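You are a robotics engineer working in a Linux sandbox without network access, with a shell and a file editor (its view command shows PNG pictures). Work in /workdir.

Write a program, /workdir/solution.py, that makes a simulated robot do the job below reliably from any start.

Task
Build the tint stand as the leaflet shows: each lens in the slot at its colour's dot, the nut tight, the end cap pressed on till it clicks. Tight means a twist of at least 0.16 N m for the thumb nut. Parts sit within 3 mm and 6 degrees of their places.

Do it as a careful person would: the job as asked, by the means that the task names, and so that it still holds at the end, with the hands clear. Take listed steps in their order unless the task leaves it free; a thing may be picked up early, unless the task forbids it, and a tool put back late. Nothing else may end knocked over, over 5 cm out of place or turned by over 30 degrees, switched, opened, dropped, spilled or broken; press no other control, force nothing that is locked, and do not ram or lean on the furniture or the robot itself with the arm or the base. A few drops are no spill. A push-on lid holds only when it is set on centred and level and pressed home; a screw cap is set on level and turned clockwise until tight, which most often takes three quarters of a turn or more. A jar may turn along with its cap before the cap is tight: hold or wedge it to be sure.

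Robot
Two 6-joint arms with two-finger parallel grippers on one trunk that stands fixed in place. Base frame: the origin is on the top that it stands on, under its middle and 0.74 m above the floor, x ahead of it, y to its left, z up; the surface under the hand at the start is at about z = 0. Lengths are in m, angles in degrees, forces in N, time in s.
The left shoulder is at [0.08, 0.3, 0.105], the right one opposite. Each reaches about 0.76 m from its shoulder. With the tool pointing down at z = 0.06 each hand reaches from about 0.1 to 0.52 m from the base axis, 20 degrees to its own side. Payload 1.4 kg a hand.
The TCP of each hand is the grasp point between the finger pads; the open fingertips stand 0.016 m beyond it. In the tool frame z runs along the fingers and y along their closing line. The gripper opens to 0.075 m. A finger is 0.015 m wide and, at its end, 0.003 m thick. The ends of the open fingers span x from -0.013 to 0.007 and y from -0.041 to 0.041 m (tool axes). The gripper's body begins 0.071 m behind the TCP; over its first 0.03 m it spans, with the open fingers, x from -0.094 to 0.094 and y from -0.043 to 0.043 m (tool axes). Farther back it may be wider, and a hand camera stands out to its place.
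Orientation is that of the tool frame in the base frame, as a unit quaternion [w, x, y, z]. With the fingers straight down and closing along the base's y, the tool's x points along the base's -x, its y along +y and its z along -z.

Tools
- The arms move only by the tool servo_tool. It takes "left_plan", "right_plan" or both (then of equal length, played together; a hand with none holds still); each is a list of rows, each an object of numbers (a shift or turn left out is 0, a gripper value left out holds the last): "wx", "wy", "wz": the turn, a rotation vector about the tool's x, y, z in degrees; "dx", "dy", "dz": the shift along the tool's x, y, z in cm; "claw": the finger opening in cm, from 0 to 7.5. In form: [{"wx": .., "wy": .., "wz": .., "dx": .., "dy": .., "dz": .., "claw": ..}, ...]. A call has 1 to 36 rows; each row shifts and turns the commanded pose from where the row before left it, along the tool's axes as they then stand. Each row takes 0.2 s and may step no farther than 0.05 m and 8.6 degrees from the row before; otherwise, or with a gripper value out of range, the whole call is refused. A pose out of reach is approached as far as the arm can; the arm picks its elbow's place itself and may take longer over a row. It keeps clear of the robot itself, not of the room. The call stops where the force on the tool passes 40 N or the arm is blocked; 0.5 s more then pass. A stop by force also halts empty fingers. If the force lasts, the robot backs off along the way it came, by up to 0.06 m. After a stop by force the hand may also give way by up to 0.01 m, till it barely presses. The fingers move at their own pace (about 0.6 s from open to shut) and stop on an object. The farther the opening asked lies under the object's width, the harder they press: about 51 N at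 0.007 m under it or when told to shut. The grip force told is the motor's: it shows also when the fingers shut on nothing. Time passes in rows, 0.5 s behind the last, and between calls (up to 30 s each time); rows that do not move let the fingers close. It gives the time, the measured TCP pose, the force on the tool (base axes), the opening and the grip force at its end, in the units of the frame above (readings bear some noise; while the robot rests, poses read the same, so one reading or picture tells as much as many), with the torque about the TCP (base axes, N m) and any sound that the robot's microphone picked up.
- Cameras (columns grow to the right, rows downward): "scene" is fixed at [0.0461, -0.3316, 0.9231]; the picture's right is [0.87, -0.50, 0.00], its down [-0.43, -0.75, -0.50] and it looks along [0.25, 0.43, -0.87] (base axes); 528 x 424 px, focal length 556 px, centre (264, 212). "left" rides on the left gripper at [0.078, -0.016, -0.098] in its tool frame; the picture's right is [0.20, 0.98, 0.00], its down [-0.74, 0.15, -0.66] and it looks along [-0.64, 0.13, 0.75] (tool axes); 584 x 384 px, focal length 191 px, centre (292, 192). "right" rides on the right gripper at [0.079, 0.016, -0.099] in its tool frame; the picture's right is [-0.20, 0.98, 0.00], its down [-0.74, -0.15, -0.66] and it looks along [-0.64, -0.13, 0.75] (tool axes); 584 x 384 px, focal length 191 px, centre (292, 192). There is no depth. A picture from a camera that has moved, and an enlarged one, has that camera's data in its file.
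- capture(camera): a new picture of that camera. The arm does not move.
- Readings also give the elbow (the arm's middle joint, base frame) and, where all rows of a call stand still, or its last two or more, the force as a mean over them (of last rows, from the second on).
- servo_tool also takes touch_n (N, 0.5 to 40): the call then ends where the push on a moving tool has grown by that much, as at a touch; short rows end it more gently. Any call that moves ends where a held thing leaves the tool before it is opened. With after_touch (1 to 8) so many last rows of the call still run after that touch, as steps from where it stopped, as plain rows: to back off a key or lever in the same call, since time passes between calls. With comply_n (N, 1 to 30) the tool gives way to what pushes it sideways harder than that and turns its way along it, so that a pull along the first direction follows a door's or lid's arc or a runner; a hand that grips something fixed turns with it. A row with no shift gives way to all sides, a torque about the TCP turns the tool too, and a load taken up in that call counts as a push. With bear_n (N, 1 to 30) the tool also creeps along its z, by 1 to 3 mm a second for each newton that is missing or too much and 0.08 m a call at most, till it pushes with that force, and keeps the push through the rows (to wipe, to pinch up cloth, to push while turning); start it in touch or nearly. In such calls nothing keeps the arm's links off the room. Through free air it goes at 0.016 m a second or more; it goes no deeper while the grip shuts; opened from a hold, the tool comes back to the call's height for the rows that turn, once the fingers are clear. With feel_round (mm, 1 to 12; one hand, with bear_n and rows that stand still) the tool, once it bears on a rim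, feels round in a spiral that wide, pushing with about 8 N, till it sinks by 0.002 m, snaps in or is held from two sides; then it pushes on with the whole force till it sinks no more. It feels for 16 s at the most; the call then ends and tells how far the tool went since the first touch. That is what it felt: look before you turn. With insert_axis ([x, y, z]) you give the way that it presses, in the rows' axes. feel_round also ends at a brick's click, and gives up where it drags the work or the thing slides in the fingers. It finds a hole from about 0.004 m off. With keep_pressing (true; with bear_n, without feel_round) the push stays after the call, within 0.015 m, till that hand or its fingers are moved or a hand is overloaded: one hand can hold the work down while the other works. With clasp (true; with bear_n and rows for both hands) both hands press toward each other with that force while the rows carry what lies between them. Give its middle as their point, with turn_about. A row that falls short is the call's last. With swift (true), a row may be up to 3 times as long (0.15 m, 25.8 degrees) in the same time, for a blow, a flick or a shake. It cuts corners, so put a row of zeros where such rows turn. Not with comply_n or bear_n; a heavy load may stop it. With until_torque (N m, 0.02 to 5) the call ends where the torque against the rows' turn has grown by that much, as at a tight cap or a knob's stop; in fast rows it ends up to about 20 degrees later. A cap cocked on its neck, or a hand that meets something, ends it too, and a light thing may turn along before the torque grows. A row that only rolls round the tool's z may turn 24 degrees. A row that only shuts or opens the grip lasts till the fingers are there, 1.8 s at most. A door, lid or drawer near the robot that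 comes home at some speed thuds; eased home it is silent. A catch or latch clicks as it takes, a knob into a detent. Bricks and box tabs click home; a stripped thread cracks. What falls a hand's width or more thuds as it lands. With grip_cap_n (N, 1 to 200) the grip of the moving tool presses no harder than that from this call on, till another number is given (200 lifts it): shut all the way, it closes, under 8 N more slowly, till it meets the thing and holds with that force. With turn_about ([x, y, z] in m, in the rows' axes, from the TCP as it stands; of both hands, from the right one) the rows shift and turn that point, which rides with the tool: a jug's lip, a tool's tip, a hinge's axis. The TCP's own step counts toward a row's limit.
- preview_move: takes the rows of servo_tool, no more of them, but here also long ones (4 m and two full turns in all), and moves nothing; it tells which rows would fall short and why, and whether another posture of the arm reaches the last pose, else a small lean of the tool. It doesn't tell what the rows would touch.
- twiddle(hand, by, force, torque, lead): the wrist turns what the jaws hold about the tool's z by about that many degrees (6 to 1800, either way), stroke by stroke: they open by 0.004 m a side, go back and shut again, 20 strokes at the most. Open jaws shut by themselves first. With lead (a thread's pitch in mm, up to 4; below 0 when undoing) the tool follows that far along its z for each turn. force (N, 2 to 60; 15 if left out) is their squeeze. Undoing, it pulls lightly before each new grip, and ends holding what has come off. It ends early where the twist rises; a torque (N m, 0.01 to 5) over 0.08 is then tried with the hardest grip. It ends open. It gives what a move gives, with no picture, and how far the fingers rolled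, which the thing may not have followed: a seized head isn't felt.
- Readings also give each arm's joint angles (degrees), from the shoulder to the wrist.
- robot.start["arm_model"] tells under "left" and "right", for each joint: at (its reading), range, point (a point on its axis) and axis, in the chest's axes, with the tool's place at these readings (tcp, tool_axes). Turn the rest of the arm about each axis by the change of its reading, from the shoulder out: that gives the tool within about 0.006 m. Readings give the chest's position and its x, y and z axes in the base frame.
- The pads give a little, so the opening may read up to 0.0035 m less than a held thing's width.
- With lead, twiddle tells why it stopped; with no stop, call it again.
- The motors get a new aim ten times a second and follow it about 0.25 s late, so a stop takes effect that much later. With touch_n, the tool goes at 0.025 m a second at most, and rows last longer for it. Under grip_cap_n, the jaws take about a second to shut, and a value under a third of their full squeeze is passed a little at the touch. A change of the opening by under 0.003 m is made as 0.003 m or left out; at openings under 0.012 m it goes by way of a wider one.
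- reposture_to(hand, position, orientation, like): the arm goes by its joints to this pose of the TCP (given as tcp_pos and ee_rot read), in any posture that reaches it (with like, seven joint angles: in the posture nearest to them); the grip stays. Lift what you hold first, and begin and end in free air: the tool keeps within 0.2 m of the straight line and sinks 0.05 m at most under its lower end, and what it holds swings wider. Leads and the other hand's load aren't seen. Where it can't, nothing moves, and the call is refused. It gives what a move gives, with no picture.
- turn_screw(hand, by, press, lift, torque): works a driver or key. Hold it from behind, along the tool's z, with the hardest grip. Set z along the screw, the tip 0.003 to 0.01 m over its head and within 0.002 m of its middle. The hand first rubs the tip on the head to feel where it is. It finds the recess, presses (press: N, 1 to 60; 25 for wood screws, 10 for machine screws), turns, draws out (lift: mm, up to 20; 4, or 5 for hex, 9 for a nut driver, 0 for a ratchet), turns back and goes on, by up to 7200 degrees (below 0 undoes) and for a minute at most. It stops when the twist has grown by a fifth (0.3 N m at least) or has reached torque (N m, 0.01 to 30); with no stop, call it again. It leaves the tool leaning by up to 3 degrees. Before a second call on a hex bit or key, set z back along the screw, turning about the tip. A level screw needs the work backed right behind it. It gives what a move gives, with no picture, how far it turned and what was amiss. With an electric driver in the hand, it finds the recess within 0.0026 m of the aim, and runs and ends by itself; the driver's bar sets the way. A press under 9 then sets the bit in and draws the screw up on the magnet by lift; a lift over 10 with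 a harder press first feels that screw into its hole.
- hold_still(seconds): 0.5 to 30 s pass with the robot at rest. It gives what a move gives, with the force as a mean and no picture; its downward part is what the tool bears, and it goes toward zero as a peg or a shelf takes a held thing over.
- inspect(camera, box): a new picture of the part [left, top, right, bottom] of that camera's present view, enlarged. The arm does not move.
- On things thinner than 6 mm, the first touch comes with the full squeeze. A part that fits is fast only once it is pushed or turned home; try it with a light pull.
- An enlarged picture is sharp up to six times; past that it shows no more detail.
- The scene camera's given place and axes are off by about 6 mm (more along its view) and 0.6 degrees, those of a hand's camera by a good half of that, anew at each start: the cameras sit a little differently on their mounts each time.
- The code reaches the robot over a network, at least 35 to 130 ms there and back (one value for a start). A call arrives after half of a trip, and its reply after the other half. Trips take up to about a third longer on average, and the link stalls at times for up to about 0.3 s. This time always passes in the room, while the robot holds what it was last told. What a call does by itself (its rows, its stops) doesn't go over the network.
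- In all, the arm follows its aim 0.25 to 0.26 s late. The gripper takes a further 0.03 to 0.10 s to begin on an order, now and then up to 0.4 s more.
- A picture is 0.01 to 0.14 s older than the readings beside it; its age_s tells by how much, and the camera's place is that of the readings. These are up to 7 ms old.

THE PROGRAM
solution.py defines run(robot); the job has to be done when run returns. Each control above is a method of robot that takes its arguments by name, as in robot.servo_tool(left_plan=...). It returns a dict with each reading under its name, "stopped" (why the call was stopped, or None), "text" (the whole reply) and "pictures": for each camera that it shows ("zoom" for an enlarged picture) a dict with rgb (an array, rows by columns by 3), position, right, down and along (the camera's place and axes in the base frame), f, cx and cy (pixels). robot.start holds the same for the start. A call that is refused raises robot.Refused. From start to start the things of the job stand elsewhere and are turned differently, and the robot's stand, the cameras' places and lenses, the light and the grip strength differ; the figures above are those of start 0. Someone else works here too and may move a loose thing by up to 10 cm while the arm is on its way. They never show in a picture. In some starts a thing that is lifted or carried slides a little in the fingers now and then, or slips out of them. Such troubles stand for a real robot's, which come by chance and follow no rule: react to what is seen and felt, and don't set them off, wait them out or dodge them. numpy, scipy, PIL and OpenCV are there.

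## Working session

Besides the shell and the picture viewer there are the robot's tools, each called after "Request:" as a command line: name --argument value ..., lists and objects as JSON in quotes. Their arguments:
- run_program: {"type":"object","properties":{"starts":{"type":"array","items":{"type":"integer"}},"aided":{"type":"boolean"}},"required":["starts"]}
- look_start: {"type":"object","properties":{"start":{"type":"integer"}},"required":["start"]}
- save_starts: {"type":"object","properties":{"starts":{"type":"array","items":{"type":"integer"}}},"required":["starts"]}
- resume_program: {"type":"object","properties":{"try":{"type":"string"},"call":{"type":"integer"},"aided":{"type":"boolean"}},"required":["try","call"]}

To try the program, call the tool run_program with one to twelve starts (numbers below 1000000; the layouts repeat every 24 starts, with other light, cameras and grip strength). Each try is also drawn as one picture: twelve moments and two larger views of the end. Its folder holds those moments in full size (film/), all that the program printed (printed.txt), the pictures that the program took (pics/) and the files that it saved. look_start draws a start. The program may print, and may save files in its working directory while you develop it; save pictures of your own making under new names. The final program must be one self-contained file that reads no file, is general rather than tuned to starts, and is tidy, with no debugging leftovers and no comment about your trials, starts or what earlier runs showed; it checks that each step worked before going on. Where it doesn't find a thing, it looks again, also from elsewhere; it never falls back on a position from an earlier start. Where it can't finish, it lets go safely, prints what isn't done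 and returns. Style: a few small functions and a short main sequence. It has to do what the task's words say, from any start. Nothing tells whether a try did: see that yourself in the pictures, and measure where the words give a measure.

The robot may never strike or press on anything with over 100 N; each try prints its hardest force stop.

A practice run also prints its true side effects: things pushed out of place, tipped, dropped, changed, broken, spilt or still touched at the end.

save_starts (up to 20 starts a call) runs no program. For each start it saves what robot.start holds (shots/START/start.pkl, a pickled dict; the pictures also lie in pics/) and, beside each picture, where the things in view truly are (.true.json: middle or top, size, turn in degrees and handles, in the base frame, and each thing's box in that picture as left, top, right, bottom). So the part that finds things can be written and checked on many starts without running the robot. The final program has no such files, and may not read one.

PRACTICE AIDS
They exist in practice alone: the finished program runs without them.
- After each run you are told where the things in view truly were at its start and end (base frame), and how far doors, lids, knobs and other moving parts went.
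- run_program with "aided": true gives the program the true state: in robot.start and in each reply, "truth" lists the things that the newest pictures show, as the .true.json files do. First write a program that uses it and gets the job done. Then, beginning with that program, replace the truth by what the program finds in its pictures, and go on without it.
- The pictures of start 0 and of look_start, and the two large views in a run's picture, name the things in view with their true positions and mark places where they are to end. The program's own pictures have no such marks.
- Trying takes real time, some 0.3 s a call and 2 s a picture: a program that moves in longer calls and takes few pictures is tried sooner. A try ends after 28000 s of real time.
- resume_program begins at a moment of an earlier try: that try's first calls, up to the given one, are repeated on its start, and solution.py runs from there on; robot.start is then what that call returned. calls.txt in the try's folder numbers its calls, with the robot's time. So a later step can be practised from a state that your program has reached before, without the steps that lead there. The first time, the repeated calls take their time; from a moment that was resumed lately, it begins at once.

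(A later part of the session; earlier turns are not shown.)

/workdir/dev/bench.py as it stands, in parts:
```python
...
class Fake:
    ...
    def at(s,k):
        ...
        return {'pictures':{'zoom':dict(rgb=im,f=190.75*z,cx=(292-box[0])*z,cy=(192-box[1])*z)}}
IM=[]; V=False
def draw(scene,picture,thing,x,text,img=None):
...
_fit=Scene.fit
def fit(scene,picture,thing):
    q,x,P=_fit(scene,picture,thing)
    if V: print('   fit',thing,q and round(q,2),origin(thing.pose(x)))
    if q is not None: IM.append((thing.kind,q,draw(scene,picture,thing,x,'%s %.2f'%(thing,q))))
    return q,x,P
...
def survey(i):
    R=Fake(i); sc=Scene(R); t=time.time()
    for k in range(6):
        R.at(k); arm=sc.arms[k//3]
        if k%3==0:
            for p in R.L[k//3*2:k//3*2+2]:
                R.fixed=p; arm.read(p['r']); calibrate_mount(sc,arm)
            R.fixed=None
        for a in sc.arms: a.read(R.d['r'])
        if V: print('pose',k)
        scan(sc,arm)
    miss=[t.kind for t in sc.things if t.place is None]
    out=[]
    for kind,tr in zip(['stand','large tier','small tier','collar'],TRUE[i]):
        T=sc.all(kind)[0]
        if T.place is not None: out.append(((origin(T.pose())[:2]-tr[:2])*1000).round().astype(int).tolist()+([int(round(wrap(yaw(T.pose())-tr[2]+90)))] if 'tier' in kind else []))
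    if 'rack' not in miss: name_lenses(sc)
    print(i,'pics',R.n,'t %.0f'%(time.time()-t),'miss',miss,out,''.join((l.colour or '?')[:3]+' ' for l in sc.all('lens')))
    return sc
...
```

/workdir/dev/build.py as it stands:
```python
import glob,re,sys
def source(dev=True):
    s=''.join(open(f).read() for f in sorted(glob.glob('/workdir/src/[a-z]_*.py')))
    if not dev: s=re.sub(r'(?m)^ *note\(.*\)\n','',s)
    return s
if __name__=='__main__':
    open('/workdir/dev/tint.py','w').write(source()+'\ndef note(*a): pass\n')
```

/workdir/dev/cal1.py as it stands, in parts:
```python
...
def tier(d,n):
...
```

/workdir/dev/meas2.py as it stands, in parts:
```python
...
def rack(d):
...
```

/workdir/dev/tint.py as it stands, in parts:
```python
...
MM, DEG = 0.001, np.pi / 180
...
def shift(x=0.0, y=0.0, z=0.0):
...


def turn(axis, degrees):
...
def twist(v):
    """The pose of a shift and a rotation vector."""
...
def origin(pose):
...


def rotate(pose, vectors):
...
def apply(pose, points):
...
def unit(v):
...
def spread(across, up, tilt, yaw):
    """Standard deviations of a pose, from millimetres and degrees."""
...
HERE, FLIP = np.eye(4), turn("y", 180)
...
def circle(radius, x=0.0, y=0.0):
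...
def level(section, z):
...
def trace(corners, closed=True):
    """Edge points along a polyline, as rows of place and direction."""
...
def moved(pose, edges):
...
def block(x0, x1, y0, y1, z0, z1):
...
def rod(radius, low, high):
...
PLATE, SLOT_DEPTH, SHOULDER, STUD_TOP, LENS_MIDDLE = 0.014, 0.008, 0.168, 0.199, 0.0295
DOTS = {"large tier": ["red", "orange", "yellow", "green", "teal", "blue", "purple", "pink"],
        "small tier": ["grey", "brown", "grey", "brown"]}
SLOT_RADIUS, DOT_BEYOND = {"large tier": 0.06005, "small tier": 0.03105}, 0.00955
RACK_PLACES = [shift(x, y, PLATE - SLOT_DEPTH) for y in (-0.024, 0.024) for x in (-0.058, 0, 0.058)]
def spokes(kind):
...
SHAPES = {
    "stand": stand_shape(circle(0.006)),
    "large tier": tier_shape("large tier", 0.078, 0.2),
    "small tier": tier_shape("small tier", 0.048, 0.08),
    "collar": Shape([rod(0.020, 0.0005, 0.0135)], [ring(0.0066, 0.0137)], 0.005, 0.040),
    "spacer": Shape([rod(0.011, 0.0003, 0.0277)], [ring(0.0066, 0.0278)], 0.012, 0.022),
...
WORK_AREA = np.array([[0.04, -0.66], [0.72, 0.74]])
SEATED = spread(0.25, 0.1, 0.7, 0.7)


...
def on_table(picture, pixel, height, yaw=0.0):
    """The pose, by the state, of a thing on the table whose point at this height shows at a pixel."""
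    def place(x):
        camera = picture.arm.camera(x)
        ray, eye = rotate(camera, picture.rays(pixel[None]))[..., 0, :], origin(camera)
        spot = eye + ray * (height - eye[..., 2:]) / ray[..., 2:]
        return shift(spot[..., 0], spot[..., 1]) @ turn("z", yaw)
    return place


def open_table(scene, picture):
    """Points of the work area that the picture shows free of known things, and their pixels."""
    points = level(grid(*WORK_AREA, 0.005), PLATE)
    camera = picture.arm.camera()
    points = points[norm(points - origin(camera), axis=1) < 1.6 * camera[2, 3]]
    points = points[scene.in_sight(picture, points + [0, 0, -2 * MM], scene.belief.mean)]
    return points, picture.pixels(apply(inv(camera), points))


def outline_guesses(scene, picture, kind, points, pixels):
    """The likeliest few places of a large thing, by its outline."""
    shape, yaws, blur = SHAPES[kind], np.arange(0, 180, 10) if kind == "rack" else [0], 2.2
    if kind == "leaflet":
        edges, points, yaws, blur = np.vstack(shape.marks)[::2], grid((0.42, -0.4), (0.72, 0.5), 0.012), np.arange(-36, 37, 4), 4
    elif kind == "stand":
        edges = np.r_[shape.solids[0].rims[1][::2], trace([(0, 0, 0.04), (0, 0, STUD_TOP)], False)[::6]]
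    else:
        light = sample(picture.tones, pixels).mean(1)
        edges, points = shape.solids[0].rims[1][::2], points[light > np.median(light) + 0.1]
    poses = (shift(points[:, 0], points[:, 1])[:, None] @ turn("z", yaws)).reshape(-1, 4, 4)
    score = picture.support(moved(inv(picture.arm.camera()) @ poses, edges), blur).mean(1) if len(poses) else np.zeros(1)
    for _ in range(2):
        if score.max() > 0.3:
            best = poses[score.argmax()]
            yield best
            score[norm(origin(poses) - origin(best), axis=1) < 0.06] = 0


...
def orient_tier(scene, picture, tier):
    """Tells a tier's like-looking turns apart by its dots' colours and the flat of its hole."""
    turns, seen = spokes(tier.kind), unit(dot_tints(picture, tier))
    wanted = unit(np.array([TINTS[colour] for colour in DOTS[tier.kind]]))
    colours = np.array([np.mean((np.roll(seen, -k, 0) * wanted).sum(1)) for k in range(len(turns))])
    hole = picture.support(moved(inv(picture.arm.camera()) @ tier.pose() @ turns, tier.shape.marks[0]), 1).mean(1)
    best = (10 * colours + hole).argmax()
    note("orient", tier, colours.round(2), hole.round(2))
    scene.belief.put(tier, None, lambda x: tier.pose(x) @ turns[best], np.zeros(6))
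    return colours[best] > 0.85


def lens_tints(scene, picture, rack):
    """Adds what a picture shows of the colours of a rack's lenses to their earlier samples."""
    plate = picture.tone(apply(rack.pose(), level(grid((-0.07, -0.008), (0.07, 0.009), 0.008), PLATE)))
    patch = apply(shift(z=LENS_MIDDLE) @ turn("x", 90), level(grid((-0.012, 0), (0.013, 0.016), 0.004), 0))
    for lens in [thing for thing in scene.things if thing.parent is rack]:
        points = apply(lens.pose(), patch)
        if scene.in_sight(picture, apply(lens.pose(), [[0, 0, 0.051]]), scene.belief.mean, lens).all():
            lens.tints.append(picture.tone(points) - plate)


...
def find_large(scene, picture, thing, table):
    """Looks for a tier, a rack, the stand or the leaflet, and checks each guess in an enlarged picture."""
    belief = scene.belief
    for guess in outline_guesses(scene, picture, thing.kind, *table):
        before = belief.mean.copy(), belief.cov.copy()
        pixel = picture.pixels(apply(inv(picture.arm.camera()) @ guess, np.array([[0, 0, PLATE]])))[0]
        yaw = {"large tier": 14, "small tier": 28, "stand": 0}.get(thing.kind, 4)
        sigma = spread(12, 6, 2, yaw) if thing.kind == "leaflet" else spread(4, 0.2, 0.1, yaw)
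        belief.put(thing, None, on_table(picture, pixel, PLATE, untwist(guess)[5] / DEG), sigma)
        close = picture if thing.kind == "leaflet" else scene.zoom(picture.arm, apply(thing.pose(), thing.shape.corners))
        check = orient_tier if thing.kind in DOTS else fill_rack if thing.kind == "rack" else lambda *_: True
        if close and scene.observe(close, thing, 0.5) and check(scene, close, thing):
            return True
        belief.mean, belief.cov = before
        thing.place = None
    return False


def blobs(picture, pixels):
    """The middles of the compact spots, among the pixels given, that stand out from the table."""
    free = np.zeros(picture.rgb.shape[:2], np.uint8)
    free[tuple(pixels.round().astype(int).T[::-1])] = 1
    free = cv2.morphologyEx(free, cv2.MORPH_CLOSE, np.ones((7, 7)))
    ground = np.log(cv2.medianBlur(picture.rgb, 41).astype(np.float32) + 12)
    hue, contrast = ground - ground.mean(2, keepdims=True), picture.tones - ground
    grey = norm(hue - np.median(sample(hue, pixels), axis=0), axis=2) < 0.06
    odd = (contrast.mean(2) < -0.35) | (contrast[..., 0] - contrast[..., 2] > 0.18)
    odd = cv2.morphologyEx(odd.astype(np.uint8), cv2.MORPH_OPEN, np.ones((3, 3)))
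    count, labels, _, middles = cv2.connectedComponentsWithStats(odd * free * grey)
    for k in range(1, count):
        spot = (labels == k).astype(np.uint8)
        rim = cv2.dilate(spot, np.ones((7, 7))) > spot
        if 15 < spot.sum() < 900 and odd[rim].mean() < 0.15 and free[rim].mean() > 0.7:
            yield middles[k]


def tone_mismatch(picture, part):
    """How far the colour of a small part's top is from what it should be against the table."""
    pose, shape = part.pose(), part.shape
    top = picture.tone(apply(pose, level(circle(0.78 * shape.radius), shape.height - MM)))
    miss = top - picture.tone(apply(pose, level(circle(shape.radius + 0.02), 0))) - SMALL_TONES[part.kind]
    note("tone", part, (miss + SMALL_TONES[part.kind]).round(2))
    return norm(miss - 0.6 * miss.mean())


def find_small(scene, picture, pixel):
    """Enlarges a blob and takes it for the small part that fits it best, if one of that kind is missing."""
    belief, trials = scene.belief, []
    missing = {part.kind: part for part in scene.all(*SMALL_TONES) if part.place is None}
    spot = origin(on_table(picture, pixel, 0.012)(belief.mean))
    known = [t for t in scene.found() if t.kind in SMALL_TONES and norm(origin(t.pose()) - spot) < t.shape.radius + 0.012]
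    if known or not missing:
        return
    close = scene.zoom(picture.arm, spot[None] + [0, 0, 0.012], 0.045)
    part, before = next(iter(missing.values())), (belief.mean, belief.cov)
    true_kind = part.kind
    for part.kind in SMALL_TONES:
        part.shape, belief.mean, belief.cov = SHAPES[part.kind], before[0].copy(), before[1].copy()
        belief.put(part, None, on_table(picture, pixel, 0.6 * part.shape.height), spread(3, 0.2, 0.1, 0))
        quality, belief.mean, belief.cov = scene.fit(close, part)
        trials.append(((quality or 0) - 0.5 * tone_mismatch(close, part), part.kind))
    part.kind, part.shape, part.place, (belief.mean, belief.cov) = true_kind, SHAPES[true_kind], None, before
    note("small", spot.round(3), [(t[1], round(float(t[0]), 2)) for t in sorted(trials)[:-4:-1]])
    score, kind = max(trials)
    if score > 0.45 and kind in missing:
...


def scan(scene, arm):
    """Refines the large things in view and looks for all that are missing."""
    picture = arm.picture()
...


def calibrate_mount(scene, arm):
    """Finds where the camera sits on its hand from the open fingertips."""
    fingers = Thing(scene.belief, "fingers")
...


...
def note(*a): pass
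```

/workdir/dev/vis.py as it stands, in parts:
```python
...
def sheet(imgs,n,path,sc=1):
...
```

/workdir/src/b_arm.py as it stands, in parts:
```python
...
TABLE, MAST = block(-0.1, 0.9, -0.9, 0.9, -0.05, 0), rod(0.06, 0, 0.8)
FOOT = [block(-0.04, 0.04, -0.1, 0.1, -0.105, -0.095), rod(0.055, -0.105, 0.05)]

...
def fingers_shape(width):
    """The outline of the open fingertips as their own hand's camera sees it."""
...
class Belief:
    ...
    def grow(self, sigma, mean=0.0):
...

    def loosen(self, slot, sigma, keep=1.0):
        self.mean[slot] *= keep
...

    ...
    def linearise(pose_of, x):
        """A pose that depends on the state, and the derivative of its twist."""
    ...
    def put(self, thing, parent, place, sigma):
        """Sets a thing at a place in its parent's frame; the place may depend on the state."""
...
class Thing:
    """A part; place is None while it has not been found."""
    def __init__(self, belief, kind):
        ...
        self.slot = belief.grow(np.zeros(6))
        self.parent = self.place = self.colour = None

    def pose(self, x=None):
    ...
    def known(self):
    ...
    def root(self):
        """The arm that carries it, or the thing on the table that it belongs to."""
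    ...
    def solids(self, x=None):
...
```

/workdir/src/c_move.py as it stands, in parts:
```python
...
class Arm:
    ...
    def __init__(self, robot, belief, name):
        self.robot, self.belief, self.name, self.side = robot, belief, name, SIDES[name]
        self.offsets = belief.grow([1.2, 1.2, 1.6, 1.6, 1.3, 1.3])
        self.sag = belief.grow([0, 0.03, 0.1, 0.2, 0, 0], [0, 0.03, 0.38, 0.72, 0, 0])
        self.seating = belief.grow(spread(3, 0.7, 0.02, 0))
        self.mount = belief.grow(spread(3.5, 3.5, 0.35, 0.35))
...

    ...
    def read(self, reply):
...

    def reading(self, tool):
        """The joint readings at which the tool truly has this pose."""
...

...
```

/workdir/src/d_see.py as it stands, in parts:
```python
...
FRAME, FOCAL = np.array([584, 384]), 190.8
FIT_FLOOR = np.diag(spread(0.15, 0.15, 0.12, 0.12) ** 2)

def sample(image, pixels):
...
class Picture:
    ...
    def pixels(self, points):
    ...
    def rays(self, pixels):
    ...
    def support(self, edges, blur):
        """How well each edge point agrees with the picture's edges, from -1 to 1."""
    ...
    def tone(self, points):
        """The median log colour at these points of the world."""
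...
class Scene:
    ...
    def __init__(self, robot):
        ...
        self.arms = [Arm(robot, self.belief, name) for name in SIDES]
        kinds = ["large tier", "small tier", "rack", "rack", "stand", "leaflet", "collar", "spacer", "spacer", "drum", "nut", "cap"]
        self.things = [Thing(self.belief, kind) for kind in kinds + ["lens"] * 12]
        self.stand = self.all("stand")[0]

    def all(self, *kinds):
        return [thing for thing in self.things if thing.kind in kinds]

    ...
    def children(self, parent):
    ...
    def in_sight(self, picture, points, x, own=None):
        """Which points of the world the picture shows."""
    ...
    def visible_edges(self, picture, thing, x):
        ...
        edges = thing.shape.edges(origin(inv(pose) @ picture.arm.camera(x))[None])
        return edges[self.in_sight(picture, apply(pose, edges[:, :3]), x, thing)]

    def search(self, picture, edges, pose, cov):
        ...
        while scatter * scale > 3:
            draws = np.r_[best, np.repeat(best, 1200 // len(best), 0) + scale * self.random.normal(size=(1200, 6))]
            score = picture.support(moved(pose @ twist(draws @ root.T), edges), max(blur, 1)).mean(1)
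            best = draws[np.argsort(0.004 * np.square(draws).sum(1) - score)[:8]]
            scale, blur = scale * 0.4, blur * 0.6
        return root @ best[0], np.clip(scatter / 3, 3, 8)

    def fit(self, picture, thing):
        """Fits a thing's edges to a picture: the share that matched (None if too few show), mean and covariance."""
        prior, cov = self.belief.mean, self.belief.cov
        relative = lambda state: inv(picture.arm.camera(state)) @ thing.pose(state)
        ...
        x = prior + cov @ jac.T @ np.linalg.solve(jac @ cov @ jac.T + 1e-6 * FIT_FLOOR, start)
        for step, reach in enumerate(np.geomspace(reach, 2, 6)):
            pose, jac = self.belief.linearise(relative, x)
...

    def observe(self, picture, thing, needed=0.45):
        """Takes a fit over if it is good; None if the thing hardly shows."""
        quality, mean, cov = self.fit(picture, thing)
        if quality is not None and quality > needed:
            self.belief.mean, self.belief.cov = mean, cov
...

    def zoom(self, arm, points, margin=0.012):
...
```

View /workdir/pics/m2.png

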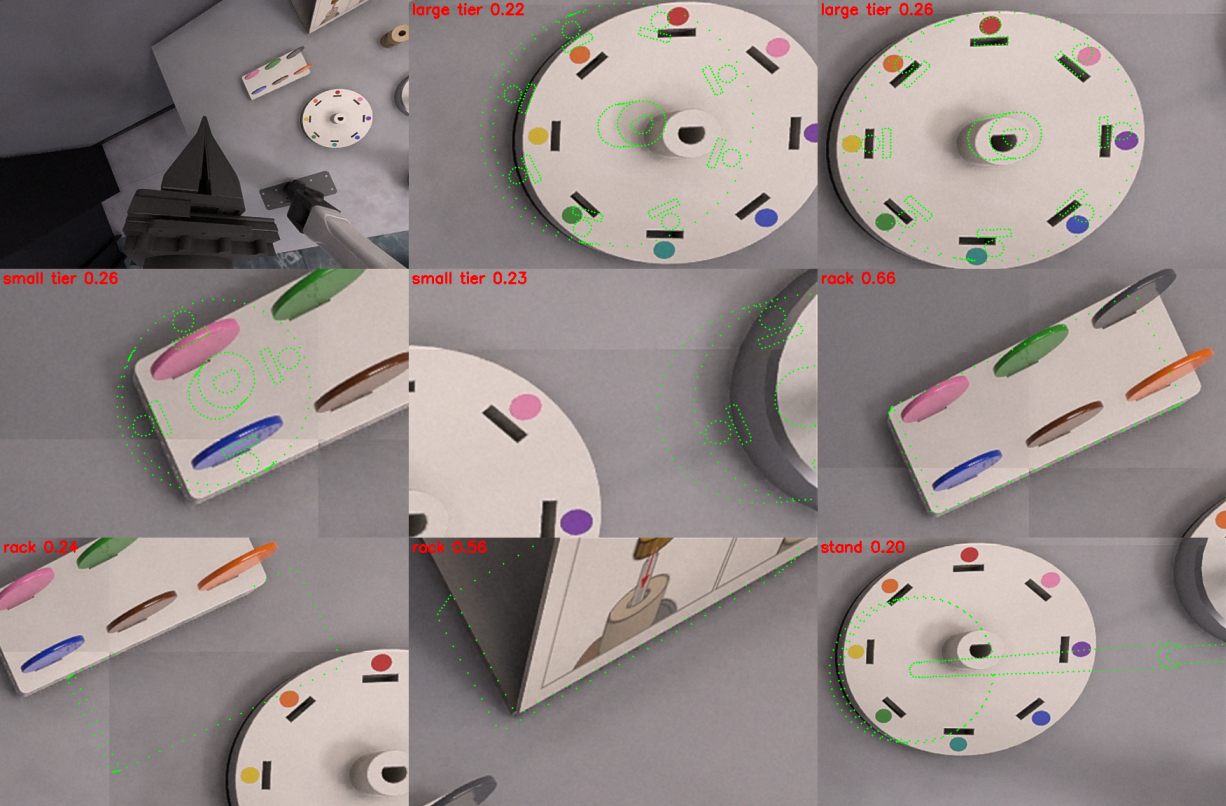

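```bash
cd /workdir && python - <<'E'
import re
s=open('src/b_arm.py').read()
s=s.replace("FOOT = [block(-0.04, 0.04, -0.1, 0.1, -0.105, -0.095), rod(0.055, -0.105, 0.05)]","FOOT = [block(-0.04, 0.04, -0.105, 0.105, -0.105, -0.09), rod(0.055, -0.105, 0.05)]")
s=s.replace('''    def loosen(self''','''    def saved(self):
        return self.mean.copy(), self.cov.copy()

    def loosen(self''')
open('src/b_arm.py','w').write(s)
s=open('src/c_move.py').read()
s=s.replace("belief.grow([1.2, 1.2, 1.6, 1.6, 1.3, 1.3])","belief.grow([1.4, 1.4, 1.9, 1.9, 1.5, 1.5])").replace("spread(3, 0.7, 0.02, 0)","spread(4.5, 0.7, 0.02, 0)")
s=s.replace('''    def reading(self''','''    def calibrated(self):
        """Whether the tool's tilt is known to a degree."""
        jac = self.belief.linearise(self.pose, self.belief.mean)[1][3:]
        return np.linalg.eigvalsh(jac @ self.belief.cov @ jac.T)[1] < DEG ** 2

    def reading(self''')
open('src/c_move.py','w').write(s)
s=open('src/d_see.py').read()
s=s.replace('''        return edges[self.in_sight(picture, apply(pose, edges[:, :3]), x, thing)]
''','''        edges = [edges[self.in_sight(picture, apply(pose, edges[:, :3]), x, thing)]]
        for lens in self.children(thing) if thing.kind == "rack" else []:
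            edges.append(moved(inv(pose) @ lens.pose(x), self.visible_edges(picture, lens, x)[::3]))
        return np.vstack(edges)
''')
s=s.replace('''            draws = np.r_[best, np.repeat(best, 1200 // len(best), 0) + scale * self.random.normal(size=(1200, 6))]
            score = picture.support(moved(pose @ twist(draws @ root.T), edges), max(blur, 1)).mean(1)
            best = draws[np.argsort(0.004 * np.square(draws).sum(1) - score)[:8]]
            scale, blur = scale * 0.4, blur * 0.6''','''            draws = np.r_[best, np.repeat(best, 1600 // len(best), 0) + scale * self.random.normal(size=(1600, 6))]
            score = picture.support(moved(pose @ twist(draws @ root.T), edges), max(blur, 1)).mean(1)
            best = draws[np.argsort(0.003 * np.square(draws).sum(1) - score)[:16]]
            scale, blur = scale * 0.55, blur * 0.7''')
s=s.replace('''    def fit(self, picture, thing):
        """Fits a thing's edges to a picture: the share that matched (None if too few show), mean and covariance."""
        prior, cov = self.belief.mean, self.belief.cov''','''    def fit(self, picture, thing, slack=0):
        """Fits a thing's edges to a picture: the share that matched (None if too few show), mean and covariance.

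        With slack, the believed place only serves to start from."""
        prior, cov = self.belief.saved()''')
s=s.replace('''        for step, reach in enumerate(''','''        cov[thing.slot, thing.slot] += np.diag(spread(slack, 0, 0, 0) ** 2)
        for step, reach in enumerate(''')
s=s.replace('''    def observe(self, picture, thing, needed=0.45):''','''    def observe(self, picture, thing, needed=0.45, slack=0):''').replace("self.fit(picture, thing)\n        if quality is not None","self.fit(picture, thing, slack)\n        if quality is not None")
open('src/d_see.py','w').write(s)
E
cat > src/e_find.py <<'E'


# ---------------------------------------------------------------- finding things

TINTS = {"red": (-0.3, -1.6, -1.5), "orange": (-0.1, -0.9, -1.6), "yellow": (0, -0.2, -1.3), "green": (-1.3, -0.6, -1.4),
         "teal": (-1.5, -0.5, -0.5), "blue": (-1.5, -1.1, -0.1), "purple": (-0.7, -1.4, -0.2), "pink": (-0.15, -0.7, -0.3),
         "brown": (-0.7, -1.3, -1.7), "grey": (-1, -1, -0.9)}
SMALL_TONES = {"collar": (-0.34, -0.61, -0.84), "spacer": (-0.75, -0.75, -0.76), "drum": (0.27, 0.15, -0.05),
               "nut": (0.14, -0.09, -0.95), "cap": (-1.25, -1.27, -1.28)}
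WORK_AREA = np.array([[0.04, -0.66], [0.72, 0.74]])
SEATED = spread(0.25, 0.1, 0.7, 0.7)


def grid(low, high, step):
    return np.mgrid[low[0]:high[0]:step, low[1]:high[1]:step].reshape(2, -1).T


def on_table(picture, pixel, height, yaw=0.0):
    """The pose, by the state, of a thing on the table whose point at this height shows at a pixel."""
    def place(x):
        camera = picture.arm.camera(x)
        ray, eye = rotate(camera, picture.rays(pixel[None]))[..., 0, :], origin(camera)
        spot = eye + ray * (height - eye[..., 2:]) / ray[..., 2:]
        return shift(spot[..., 0], spot[..., 1]) @ turn("z", yaw)
    return place


def open_table(scene, picture):
    """Points of the work area that the picture shows free of known things, and their pixels."""
    points = level(grid(*WORK_AREA, 0.005), PLATE)
    camera = picture.arm.camera()
    points = points[norm(points - origin(camera), axis=1) < 1.6 * camera[2, 3]]
    points = points[scene.in_sight(picture, points + [0, 0, -2 * MM], scene.belief.mean)]
    return points, picture.pixels(apply(inv(camera), points))


def outline_guesses(picture, kind, points, pixels):
    """The likeliest few places of a large thing, by its outline."""
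    shape, variants, blur = SHAPES[kind], HERE[None], 2.2
    if kind == "leaflet":
        edges, points = np.vstack(shape.marks)[::2], grid((0.42, -0.4), (0.72, 0.5), 0.012)
        variants, blur = turn("z", np.arange(-36, 37, 4)), 4
    elif kind == "stand":
        edges = np.r_[shape.solids[0].rims[1][::2], trace([(0, 0, 0.04), (0, 0, STUD_TOP)], False)[::6]]
    else:
        light = sample(picture.tones, pixels).mean(1)
        edges, points = shape.solids[0].rims[1][::2], points[light > np.median(light) + 0.1]
        if kind == "rack":
            variants = turn("z", np.arange(0, 180, 10))
        elif not picture.arm.calibrated():
            variants = np.array([np.diag([size, size, 1, 1]) for size in np.arange(0.85, 1.2, 0.05)])
    poses = (shift(points[:, 0], points[:, 1])[:, None] @ variants).reshape(-1, 4, 4)
    score = picture.support(moved(inv(picture.arm.camera()) @ poses, edges), blur).mean(1) if len(poses) else np.zeros(1)
    for _ in range(2):
        if score.max() > 0.3:
            best = poses[score.argmax()]
            yield origin(best), np.arctan2(best[1, 0], best[0, 0]) / DEG
            score[norm(origin(poses) - origin(best), axis=1) < 0.06] = 0


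def dot_tints(picture, tier):
    """The colours of a tier's dots against its plate."""
    dots = tier.pose() @ spokes(tier.kind) @ shift(SLOT_RADIUS[tier.kind] + DOT_BEYOND, 0, PLATE)
    patch = level(circle(0.002)[::8], 0)
    plate = np.median(picture.tone(apply(dots @ shift(-0.004, 0.014), patch)), axis=0)
    return picture.tone(apply(dots, patch)) - plate


def orient_tier(scene, picture, tier):
    """Tells a tier's like-looking turns apart by its dots' colours and the flat of its hole."""
    turns, seen = spokes(tier.kind), unit(dot_tints(picture, tier))
    wanted = unit(np.array([TINTS[colour] for colour in DOTS[tier.kind]]))
    colours = np.array([np.mean((np.roll(seen, -k, 0) * wanted).sum(1)) for k in range(len(turns))])
    hole = picture.support(moved(inv(picture.arm.camera()) @ tier.pose() @ turns, tier.shape.marks[0]), 1).mean(1)
    best = (10 * colours + hole).argmax()
    note("orient", tier, colours.round(2), hole.round(2))
    scene.belief.put(tier, None, lambda x: tier.pose(x) @ turns[best], np.zeros(6))
    return colours[best] > 0.85


def lens_tints(picture, rack, lenses):
    """The colours of lenses against their rack."""
    plate = picture.tone(apply(rack.pose(), level(grid((-0.07, -0.008), (0.07, 0.009), 0.008), PLATE)))
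    patch = apply(shift(z=LENS_MIDDLE) @ turn("x", 90), level(grid((-0.012, 0), (0.013, 0.016), 0.004), 0))
    return np.array([picture.tone(apply(lens.pose(), patch)) - plate for lens in lenses])


def sample_tints(scene, picture, rack):
    """Adds what a picture shows of the colours of a rack's lenses to their earlier samples."""
    lenses = scene.children(rack)
    for lens, tint in zip(lenses, lens_tints(picture, rack, lenses)):
        if scene.in_sight(picture, apply(lens.pose(), [[0, 0, 0.051]]), scene.belief.mean, lens).all():
            lens.tint = lens.tint + tint


def orient_rack(scene, picture, rack):
    """Checks a rack by the colours of its lenses; once those are named they also tell its ends apart."""
    lenses, scores = scene.children(rack), []
    if not lenses or not lenses[0].colour:
        return not lenses or np.mean(norm(lens_tints(picture, rack, lenses), axis=1) > 0.45) > 0.6
    for _ in range(3):
        scores.append(np.sum(lens_tints(picture, rack, lenses) * unit(np.array([TINTS[lens.colour] for lens in lenses]))))
        if len(scores) < 2 or scores[-1] < scores[-2]:
            scene.belief.put(rack, None, lambda x: rack.pose(x) @ turn("z", 180), np.zeros(6))
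        else:
            return True
    return True


def name_lenses(scene):
    colours = DOTS["large tier"] + DOTS["small tier"]
    likeness = unit(np.array([lens.tint for lens in scene.all("lens")])) @ unit(np.array([TINTS[c] for c in colours])).T
    for lens, k in zip(scene.all("lens"), linear_sum_assignment(-likeness)[1]):
        lens.colour = colours[k]


def find_large(scene, picture, thing, table):
    """Looks for a tier, a rack, the stand or the leaflet, and checks each guess in an enlarged picture."""
    belief = scene.belief
    check = orient_tier if thing.kind in DOTS else orient_rack if thing.kind == "rack" else lambda *_: True
    turned = {"large tier": 14, "small tier": 28, "stand": 0}.get(thing.kind, 4)
    sigma = spread(12, 6, 2, turned) if thing.kind == "leaflet" else spread(4, 0.2, 0.1, turned)
    for spot, yaw in outline_guesses(picture, thing.kind, *table):
        before = belief.saved()
        pixel = picture.pixels(apply(inv(picture.arm.camera()), spot[None] + [0, 0, PLATE]))[0]
        belief.put(thing, None, on_table(picture, pixel, PLATE, yaw), sigma)
        close = picture if thing.kind == "leaflet" else scene.zoom(picture.arm, apply(thing.pose(), thing.shape.corners), 0.02)
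        if close and scene.observe(close, thing, 0.7 if thing.kind in DOTS else 0.58, 30) and check(scene, close, thing):
            if thing.kind == "rack":
                sample_tints(scene, close, thing)
            return True
        belief.mean, belief.cov = before
        thing.place = None
    return False


def blobs(picture, pixels):
    """The middles of the compact spots, among the pixels given, that stand out from the table."""
    free = np.zeros(picture.rgb.shape[:2], np.uint8)
    free[tuple(pixels.round().astype(int).T[::-1])] = 1
    free = cv2.morphologyEx(free, cv2.MORPH_CLOSE, np.ones((7, 7)))
    ground = np.log(cv2.medianBlur(picture.rgb, 41).astype(np.float32) + 12)
    hue, contrast = ground - ground.mean(2, keepdims=True), picture.tones - ground
    grey = norm(hue - np.median(sample(hue, pixels), axis=0), axis=2) < 0.06
    odd = (contrast.mean(2) < -0.35) | (contrast[..., 0] - contrast[..., 2] > 0.18)
    odd = cv2.morphologyEx(odd.astype(np.uint8), cv2.MORPH_OPEN, np.ones((3, 3)))
    count, labels, _, middles = cv2.connectedComponentsWithStats(odd * free * grey)
    for k in range(1, count):
        spot = (labels == k).astype(np.uint8)
        rim = cv2.dilate(spot, np.ones((7, 7))) > spot
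        if 15 < spot.sum() < 900 and odd[rim].mean() < 0.15 and free[rim].mean() > 0.7:
            yield middles[k]


def tone_mismatch(picture, part):
    """How far the colour of a small part's top is from what it should be against the table."""
    pose, shape = part.pose(), part.shape
    top = picture.tone(apply(pose, level(circle(0.78 * shape.radius), shape.height - MM)))
    miss = top - picture.tone(apply(pose, level(circle(shape.radius + 0.02), 0))) - SMALL_TONES[part.kind]
    return norm(miss - 0.6 * miss.mean())


def find_small(scene, picture, pixel):
    """Enlarges a blob and takes it for the small part that fits it best, if one of that kind is missing."""
    belief, parts = scene.belief, scene.all(*SMALL_TONES)
    spot = origin(on_table(picture, pixel, 0.012)(belief.mean))
    missing = [part for part in parts if not part.known()]
    if not missing or any(norm(origin(p.pose()) - spot) < p.shape.radius + 0.012 for p in parts if p.known()):
        return
    close, before, trials = scene.zoom(picture.arm, spot[None] + [0, 0, 0.012], 0.045), belief.saved(), {}
    for kind in SMALL_TONES:
        trial = Thing(belief, kind)
        belief.put(trial, None, on_table(picture, pixel, 0.6 * trial.shape.height), spread(3, 0.2, 0.1, 0))
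        quality, belief.mean, _ = scene.fit(close, trial)
        trials[kind] = (quality or 0) - 0.5 * tone_mismatch(close, trial)
        belief.mean, belief.cov = before
    kind = max(trials, key=trials.get)
    note("small", spot.round(3), {k: round(float(v), 2) for k, v in trials.items() if v > trials[kind] - 0.25})
    for part in [part for part in missing if part.kind == kind and trials[kind] > 0.5][:1]:
        belief.put(part, None, on_table(picture, pixel, 0.6 * part.shape.height), spread(3, 0.2, 0.1, 0))
        scene.observe(close, part)


def scan(scene, arm):
    """Refines the large things in view and looks for all that are missing."""
    picture = arm.picture()
    for thing in scene.all("large tier", "small tier", "rack", "stand"):
        if thing.known() and thing.parent is None and (thing.kind in DOTS or arm.calibrated()):
            points = apply(thing.pose(), thing.shape.corners)
            if len(scene.visible_edges(picture, thing, scene.belief.mean)) > 50 and norm(points.mean(0) - origin(arm.camera())) < 0.62:
                close = scene.zoom(arm, points, 0.025 if arm.calibrated() else 0.07)
                if scene.observe(close, thing, 0.7 if thing.kind in DOTS else 0.55) and thing.kind == "rack":
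                    sample_tints(scene, close, thing)
    table = open_table(scene, picture)
    for thing in scene.all(*DOTS) + scene.all("leaflet") + scene.all("rack") + [scene.stand]:
        if not thing.known() and len(table[0]) and (thing.kind in DOTS or arm.calibrated()):
            table = open_table(scene, picture) if find_large(scene, picture, thing, table) else table
    for pixel in blobs(picture, table[1]) if len(table[0]) and arm.calibrated() else []:
        find_small(scene, picture, pixel)


def calibrate_mount(scene, arm):
    """Finds where the camera sits on its hand from the open fingertips."""
    fingers = Thing(scene.belief, "fingers")
    fingers.shape = fingers_shape(arm.width)
    scene.belief.put(fingers, arm, HERE, spread(0.2, 0.2, 0.2, 0.2))
    return scene.observe(arm.picture([146, 120, 438, 312]), fingers)
E
python - <<'E'
s=open('/workdir/src/d_see.py').read()
s=s.replace('''        self.stand = self.all("stand")[0]
''','''        self.stand = self.all("stand")[0]
        for k, lens in enumerate(self.all("lens")):
            self.belief.put(lens, self.all("rack")[k // 6], RACK_PLACES[k % 6], SEATED)
''').replace('FIT_FLOOR = np','SEATED = spread(0.25, 0.1, 0.7, 0.7)\nFIT_FLOOR = np')
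open('/workdir/src/d_see.py','w').write(s)
s=open('/workdir/src/e_find.py').read()
s=s.replace('SEATED = spread(0.25, 0.1, 0.7, 0.7)\n','')
open('/workdir/src/e_find.py','w').write(s)
s=open('/workdir/src/b_arm.py').read()
s=s.replace("self.parent = self.place = self.colour = None","self.parent = self.place = self.colour = None\n        self.tint = np.zeros(3)")
open('/workdir/src/b_arm.py','w').write(s)
s=open('/workdir/dev/bench.py').read()
s=s.replace("def fit(scene,picture,thing):\n    q,x,P=_fit(scene,picture,thing)","def fit(scene,picture,thing,*a):\n    q,x,P=_fit(scene,picture,thing,*a)")
s=s.replace("""    for k in range(6):
        R.at(k); arm=sc.arms[k//3]
        if k%3==0:""","""    if NOISE:
        rg=np.random.default_rng(i+100*NOISE)
        for a in sc.arms: sc.belief.mean[a.offsets]+=rg.normal(0,1.1,6)
    for n in range(12):
        k=n%6
        if n>=6 and all(t.known() for t in sc.things): break
        R.at(k); arm=sc.arms[k//3]
        if n in (0,3):""").replace("IM=[]; V=False","IM=[]; V=False; NOISE=int(os.environ.get('NOISE',0))").replace("print(i,'pics'","print(i,'views',n,'pics'").replace("if t.place is None]","if not t.known()]")
open('/workdir/dev/bench.py','w').write(s)
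E
python dev/build.py; (python dev/bench.py 0 1 2 3 4 5 v > /tmp/b1.log 2>&1 &  sleep 2; python dev/bench.py 6 7 8 9 10 11 v > /tmp/b2.log 2>&1; wait); grep -h "pics\|Error" /tmp/b1.log /tmp/b2.log; tail -3 /tmp/b1.log
```

```text
0 views 6 pics 31 t 28 miss [] [[-10, -5], [-9, -4, -1], [-11, -4, 0], [-11, -6]] red bro tea pur yel gre gre gre pin ora bro blu 
1 views 6 pics 45 t 37 miss [] [[-2, 0], [-2, 1, 0], [-2, -2, 0], [-2, 1]] gre gre pin ora bro blu red bro tea pur yel gre 
2 views 6 pics 31 t 22 miss [] [[-7, 1], [-6, 1, 0], [-5, 0, 0], [-6, -1]] gre gre pin ora bro blu red bro tea pur yel gre 
3 views 6 pics 49 t 38 miss [] [[-7, 5], [-12, 5, 1], [-3, 2, 1], [-3, 5]] gre gre pin ora bro blu red bro tea pur yel gre 
4 views 6 pics 44 t 30 miss [] [[6, 3], [0, 2, 2], [11, 1, 2], [14, 1]] gre gre pin ora bro blu red bro tea pur yel gre 
5 views 6 pics 51 t 44 miss [] [[3, -8], [9, -7, -1], [-1, -6, -2], [5, -12]] gre gre pin ora bro blu red bro tea pur yel gre 
6 views 10 pics 87 t 66 miss [] [[3, 2], [2, 3, 0], [3, 2, 0], [1, 2]] red bro tea pur yel gre gre gre pin ora bro blu 
7 views 6 pics 43 t 30 miss [] [[-11, 0], [-11, 0, 0], [-12, 0, 0], [-11, -1]] gre gre pin ora bro blu red bro tea pur yel gre 
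8 views 6 pics 35 t 27 miss [] [[2, -1], [9, 2, -1], [-2, -1, -1], [4, -3]] red bro tea pur yel gre gre gre pin ora bro blu 
9 views 11 pics 69 t 47 miss ['nut'] [[7, -1], [8, 0, 0], [7, 0, 0], [7, -2]] gre gre pin ora bro blu red bro tea pur yel gre 
10 views 6 pics 40 t 33 miss [] [[0, 3], [-1, 4, -1], [-2, 3, 0], [-1, 3]] red gre tea pur yel gre ora gre pin bro bro blu 
11 views 6 pics 48 t 30 miss [] [[4, -1], [5, -1, -1], [3, -3, 0], [4, -4]] gre gre pin ora bro blu red bro tea pur yel gre 
    small [ 0.224 -0.402  0.   ] {'spacer': 0.84, 'cap': 0.7}
   fit spacer 0.97 [ 0.224 -0.402  0.   ]
5 views 6 pics 51 t 44 miss [] [[3, -8], [9, -7, -1], [-1, -6, -2], [5, -12]] gre gre pin ora bro blu red bro tea pur yel gre 
```

```bash
cd /workdir && cat > /tmp/d10.py <<'E'
import sys; sys.path.insert(0,'/workdir/dev')
import bench; from bench import *
o=tint.sample_tints
ims=[]
def st(scene,picture,rack):
    L=scene.children(rack); print(lens_tints(picture,rack,L).round(2).tolist()); ims.append(draw(scene,picture,rack,scene.belief.mean,'')); o(scene,picture,rack)
tint.sample_tints=st
sc=survey(10)
for l in sc.all('lens'): print(l.colour,l.tint.round(2))
R=Fake(9)
sheet(ims[:4]+[R.S[3]['full']['rgb'],R.S[5]['full']['rgb']],3,'/workdir/pics/m2.png',.7)
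E
python /tmp/d10.py; grep -n "nut'" /tmp/b2.log | sed -n 1,30p | cut -c1-150
```

```text
[[-0.25, -0.8899999856948853, -0.8700000047683716], [-0.6700000166893005, -0.8199999928474426, -0.8899999856948853], [-0.9399999976158142, -0.4699999988079071, -0.44999998807907104], [-0.5600000023841858, -0.800000011920929, -0.28999999165534973], [-0.18000000715255737, -0.25, -0.7599999904632568], [-0.6000000238418579, -0.5899999737739563, -0.5600000023841858]]
[[-1.4600000381469727, -1.4600000381469727, -1.409999966621399], [-0.699999988079071, -0.33000001311302185, -0.7099999785423279], [-0.009999999776482582, -0.4000000059604645, -0.18000000715255737], [-0.029999999329447746, -0.41999998688697815, -0.6499999761581421], [-0.47999998927116394, -0.6299999952316284, -0.6800000071525574], [-0.5899999737739563, -0.5299999713897705, -0.10000000149011612]]
[[-0.18000000715255737, -0.5899999737739563, -0.5799999833106995], [-0.47999998927116394, -0.5799999833106995, -0.6100000143051147], [-0.8199999928474426, -0.3499999940395355, -0.33000001311302185], [-0.30000001192092896, -0.5099999904632568, -0.10999999940395355], [-0.019999999552965164, -0.10000000149011612, -0.5400000214576721], [-0.5400000214576721, -0.5299999713897705, -0.46000000834465027]]
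[[-0.25999999046325684, -0.8700000047683716, -0.8700000047683716], [-0.6700000166893005, -0.8399999737739563, -0.9200000166893005], [-0.8799999952316284, -0.4000000059604645, -0.38999998569488525], [-0.47999998927116394, -0.6700000166893005, -0.28999999165534973], [-0.12999999523162842, -0.20999999344348907, -0.7099999785423279], [-0.4699999988079071, -0.46000000834465027, -0.4399999976158142]]
10 views 6 pics 39 t 24 miss [] [[-1, 3], [-2, 4, -1], [-2, 3, 0], [-2, 3]] red gre tea pur yel gre ora gre pin bro bro blu 
red [-0.69 -2.35 -2.31]
grey [-1.82 -2.24 -2.42]
teal [-2.64 -1.22 -1.17]
purple [-1.34 -1.97 -0.68]
yellow [-0.33 -0.56 -2.01]
grey [-1.62 -1.59 -1.46]
orange [0. 0. 0.]
green [-0.7  -0.33 -0.71]
pink [-0.01 -0.4  -0.18]
brown [0. 0. 0.]
brown [-0.48 -0.63 -0.68]
blue [-0.59 -0.53 -0.1 ]
42:    small [ 0.339 -0.171  0.   ] {'collar': -0.13, 'spacer': -0.12, 'drum': 0.05, 'nut': -0.17}
54:    small [ 0.385 -0.152  0.   ] {'collar': 0.01, 'spacer': -0.09, 'drum': 0.01, 'nut': -0.17, 'cap': -0.14}
138:    small [0.255 0.063 0.   ] {'collar': -0.13, 'drum': 0.04, 'nut': -0.17, 'cap': -0.01}
151:    small [ 0.196 -0.319  0.   ] {'nut': 0.49}
204:    small [ 0.199 -0.319  0.   ] {'drum': 0.19, 'nut': 0.43}
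284:    small [0.269 0.07  0.   ] {'collar': -0.07, 'drum': 0.03, 'nut': -0.15, 'cap': 0.0}
290:    small [ 0.203 -0.319  0.   ] {'nut': 0.51}
343:    small [ 0.445 -0.224  0.   ] {'collar': -0.12, 'spacer': -0.17, 'drum': -0.04, 'nut': -0.2, 'cap': -0.01}
375:    small [0.049 0.041 0.   ] {'collar': 0.04, 'spacer': 0.08, 'drum': -0.1, 'nut': -0.09, 'cap': -0.14}
400:    small [ 0.156 -0.298  0.   ] {'nut': 0.61}
440:    small [0.37  0.002 0.   ] {'nut': 0.45}
477:    small [0.377 0.001 0.   ] {'nut': 0.49}
492:    small [ 0.378 -0.001  0.   ] {'collar': 0.15, 'nut': 0.2}
498:    small [ 0.271 -0.061  0.   ] {'collar': -0.1, 'spacer': -0.25, 'drum': -0.0, 'nut': -0.13}
508:    small [0.376 0.002 0.   ] {'drum': 0.31, 'nut': 0.54}
559:    small [ 0.163 -0.09   0.   ] {'spacer': -0.04, 'drum': 0.15, 'nut': 0.12, 'cap': 0.04}
631:    small [ 0.336 -0.416  0.   ] {'drum': 0.3, 'nut': 0.48}
668:    small [0.294 0.057 0.   ] {'collar': -0.11, 'spacer': -0.14, 'drum': 0.06, 'nut': -0.15, 'cap': 0.07}
693:    small [ 0.335 -0.416  0.   ] {'drum': 0.25, 'nut': 0.48}
694:9 views 11 pics 69 t 47 miss ['nut'] [[7, -1], [8, 0, 0], [7, 0, 0], [7, -2]] gre gre pin ora bro blu red bro tea pur yel gre 
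715:    small [ 0.35  -0.198  0.   ] {'nut': 0.57}
854:    small [ 0.339 -0.298  0.   ] {'drum': 0.01, 'nut': 0.05, 'cap': 0.24}
928:    small [ 0.343 -0.364  0.   ] {'collar': 0.06, 'spacer': 0.05, 'drum': 0.24, 'nut': 0.27}
940:    small [ 0.345 -0.372  0.   ] {'nut': 0.5}
```

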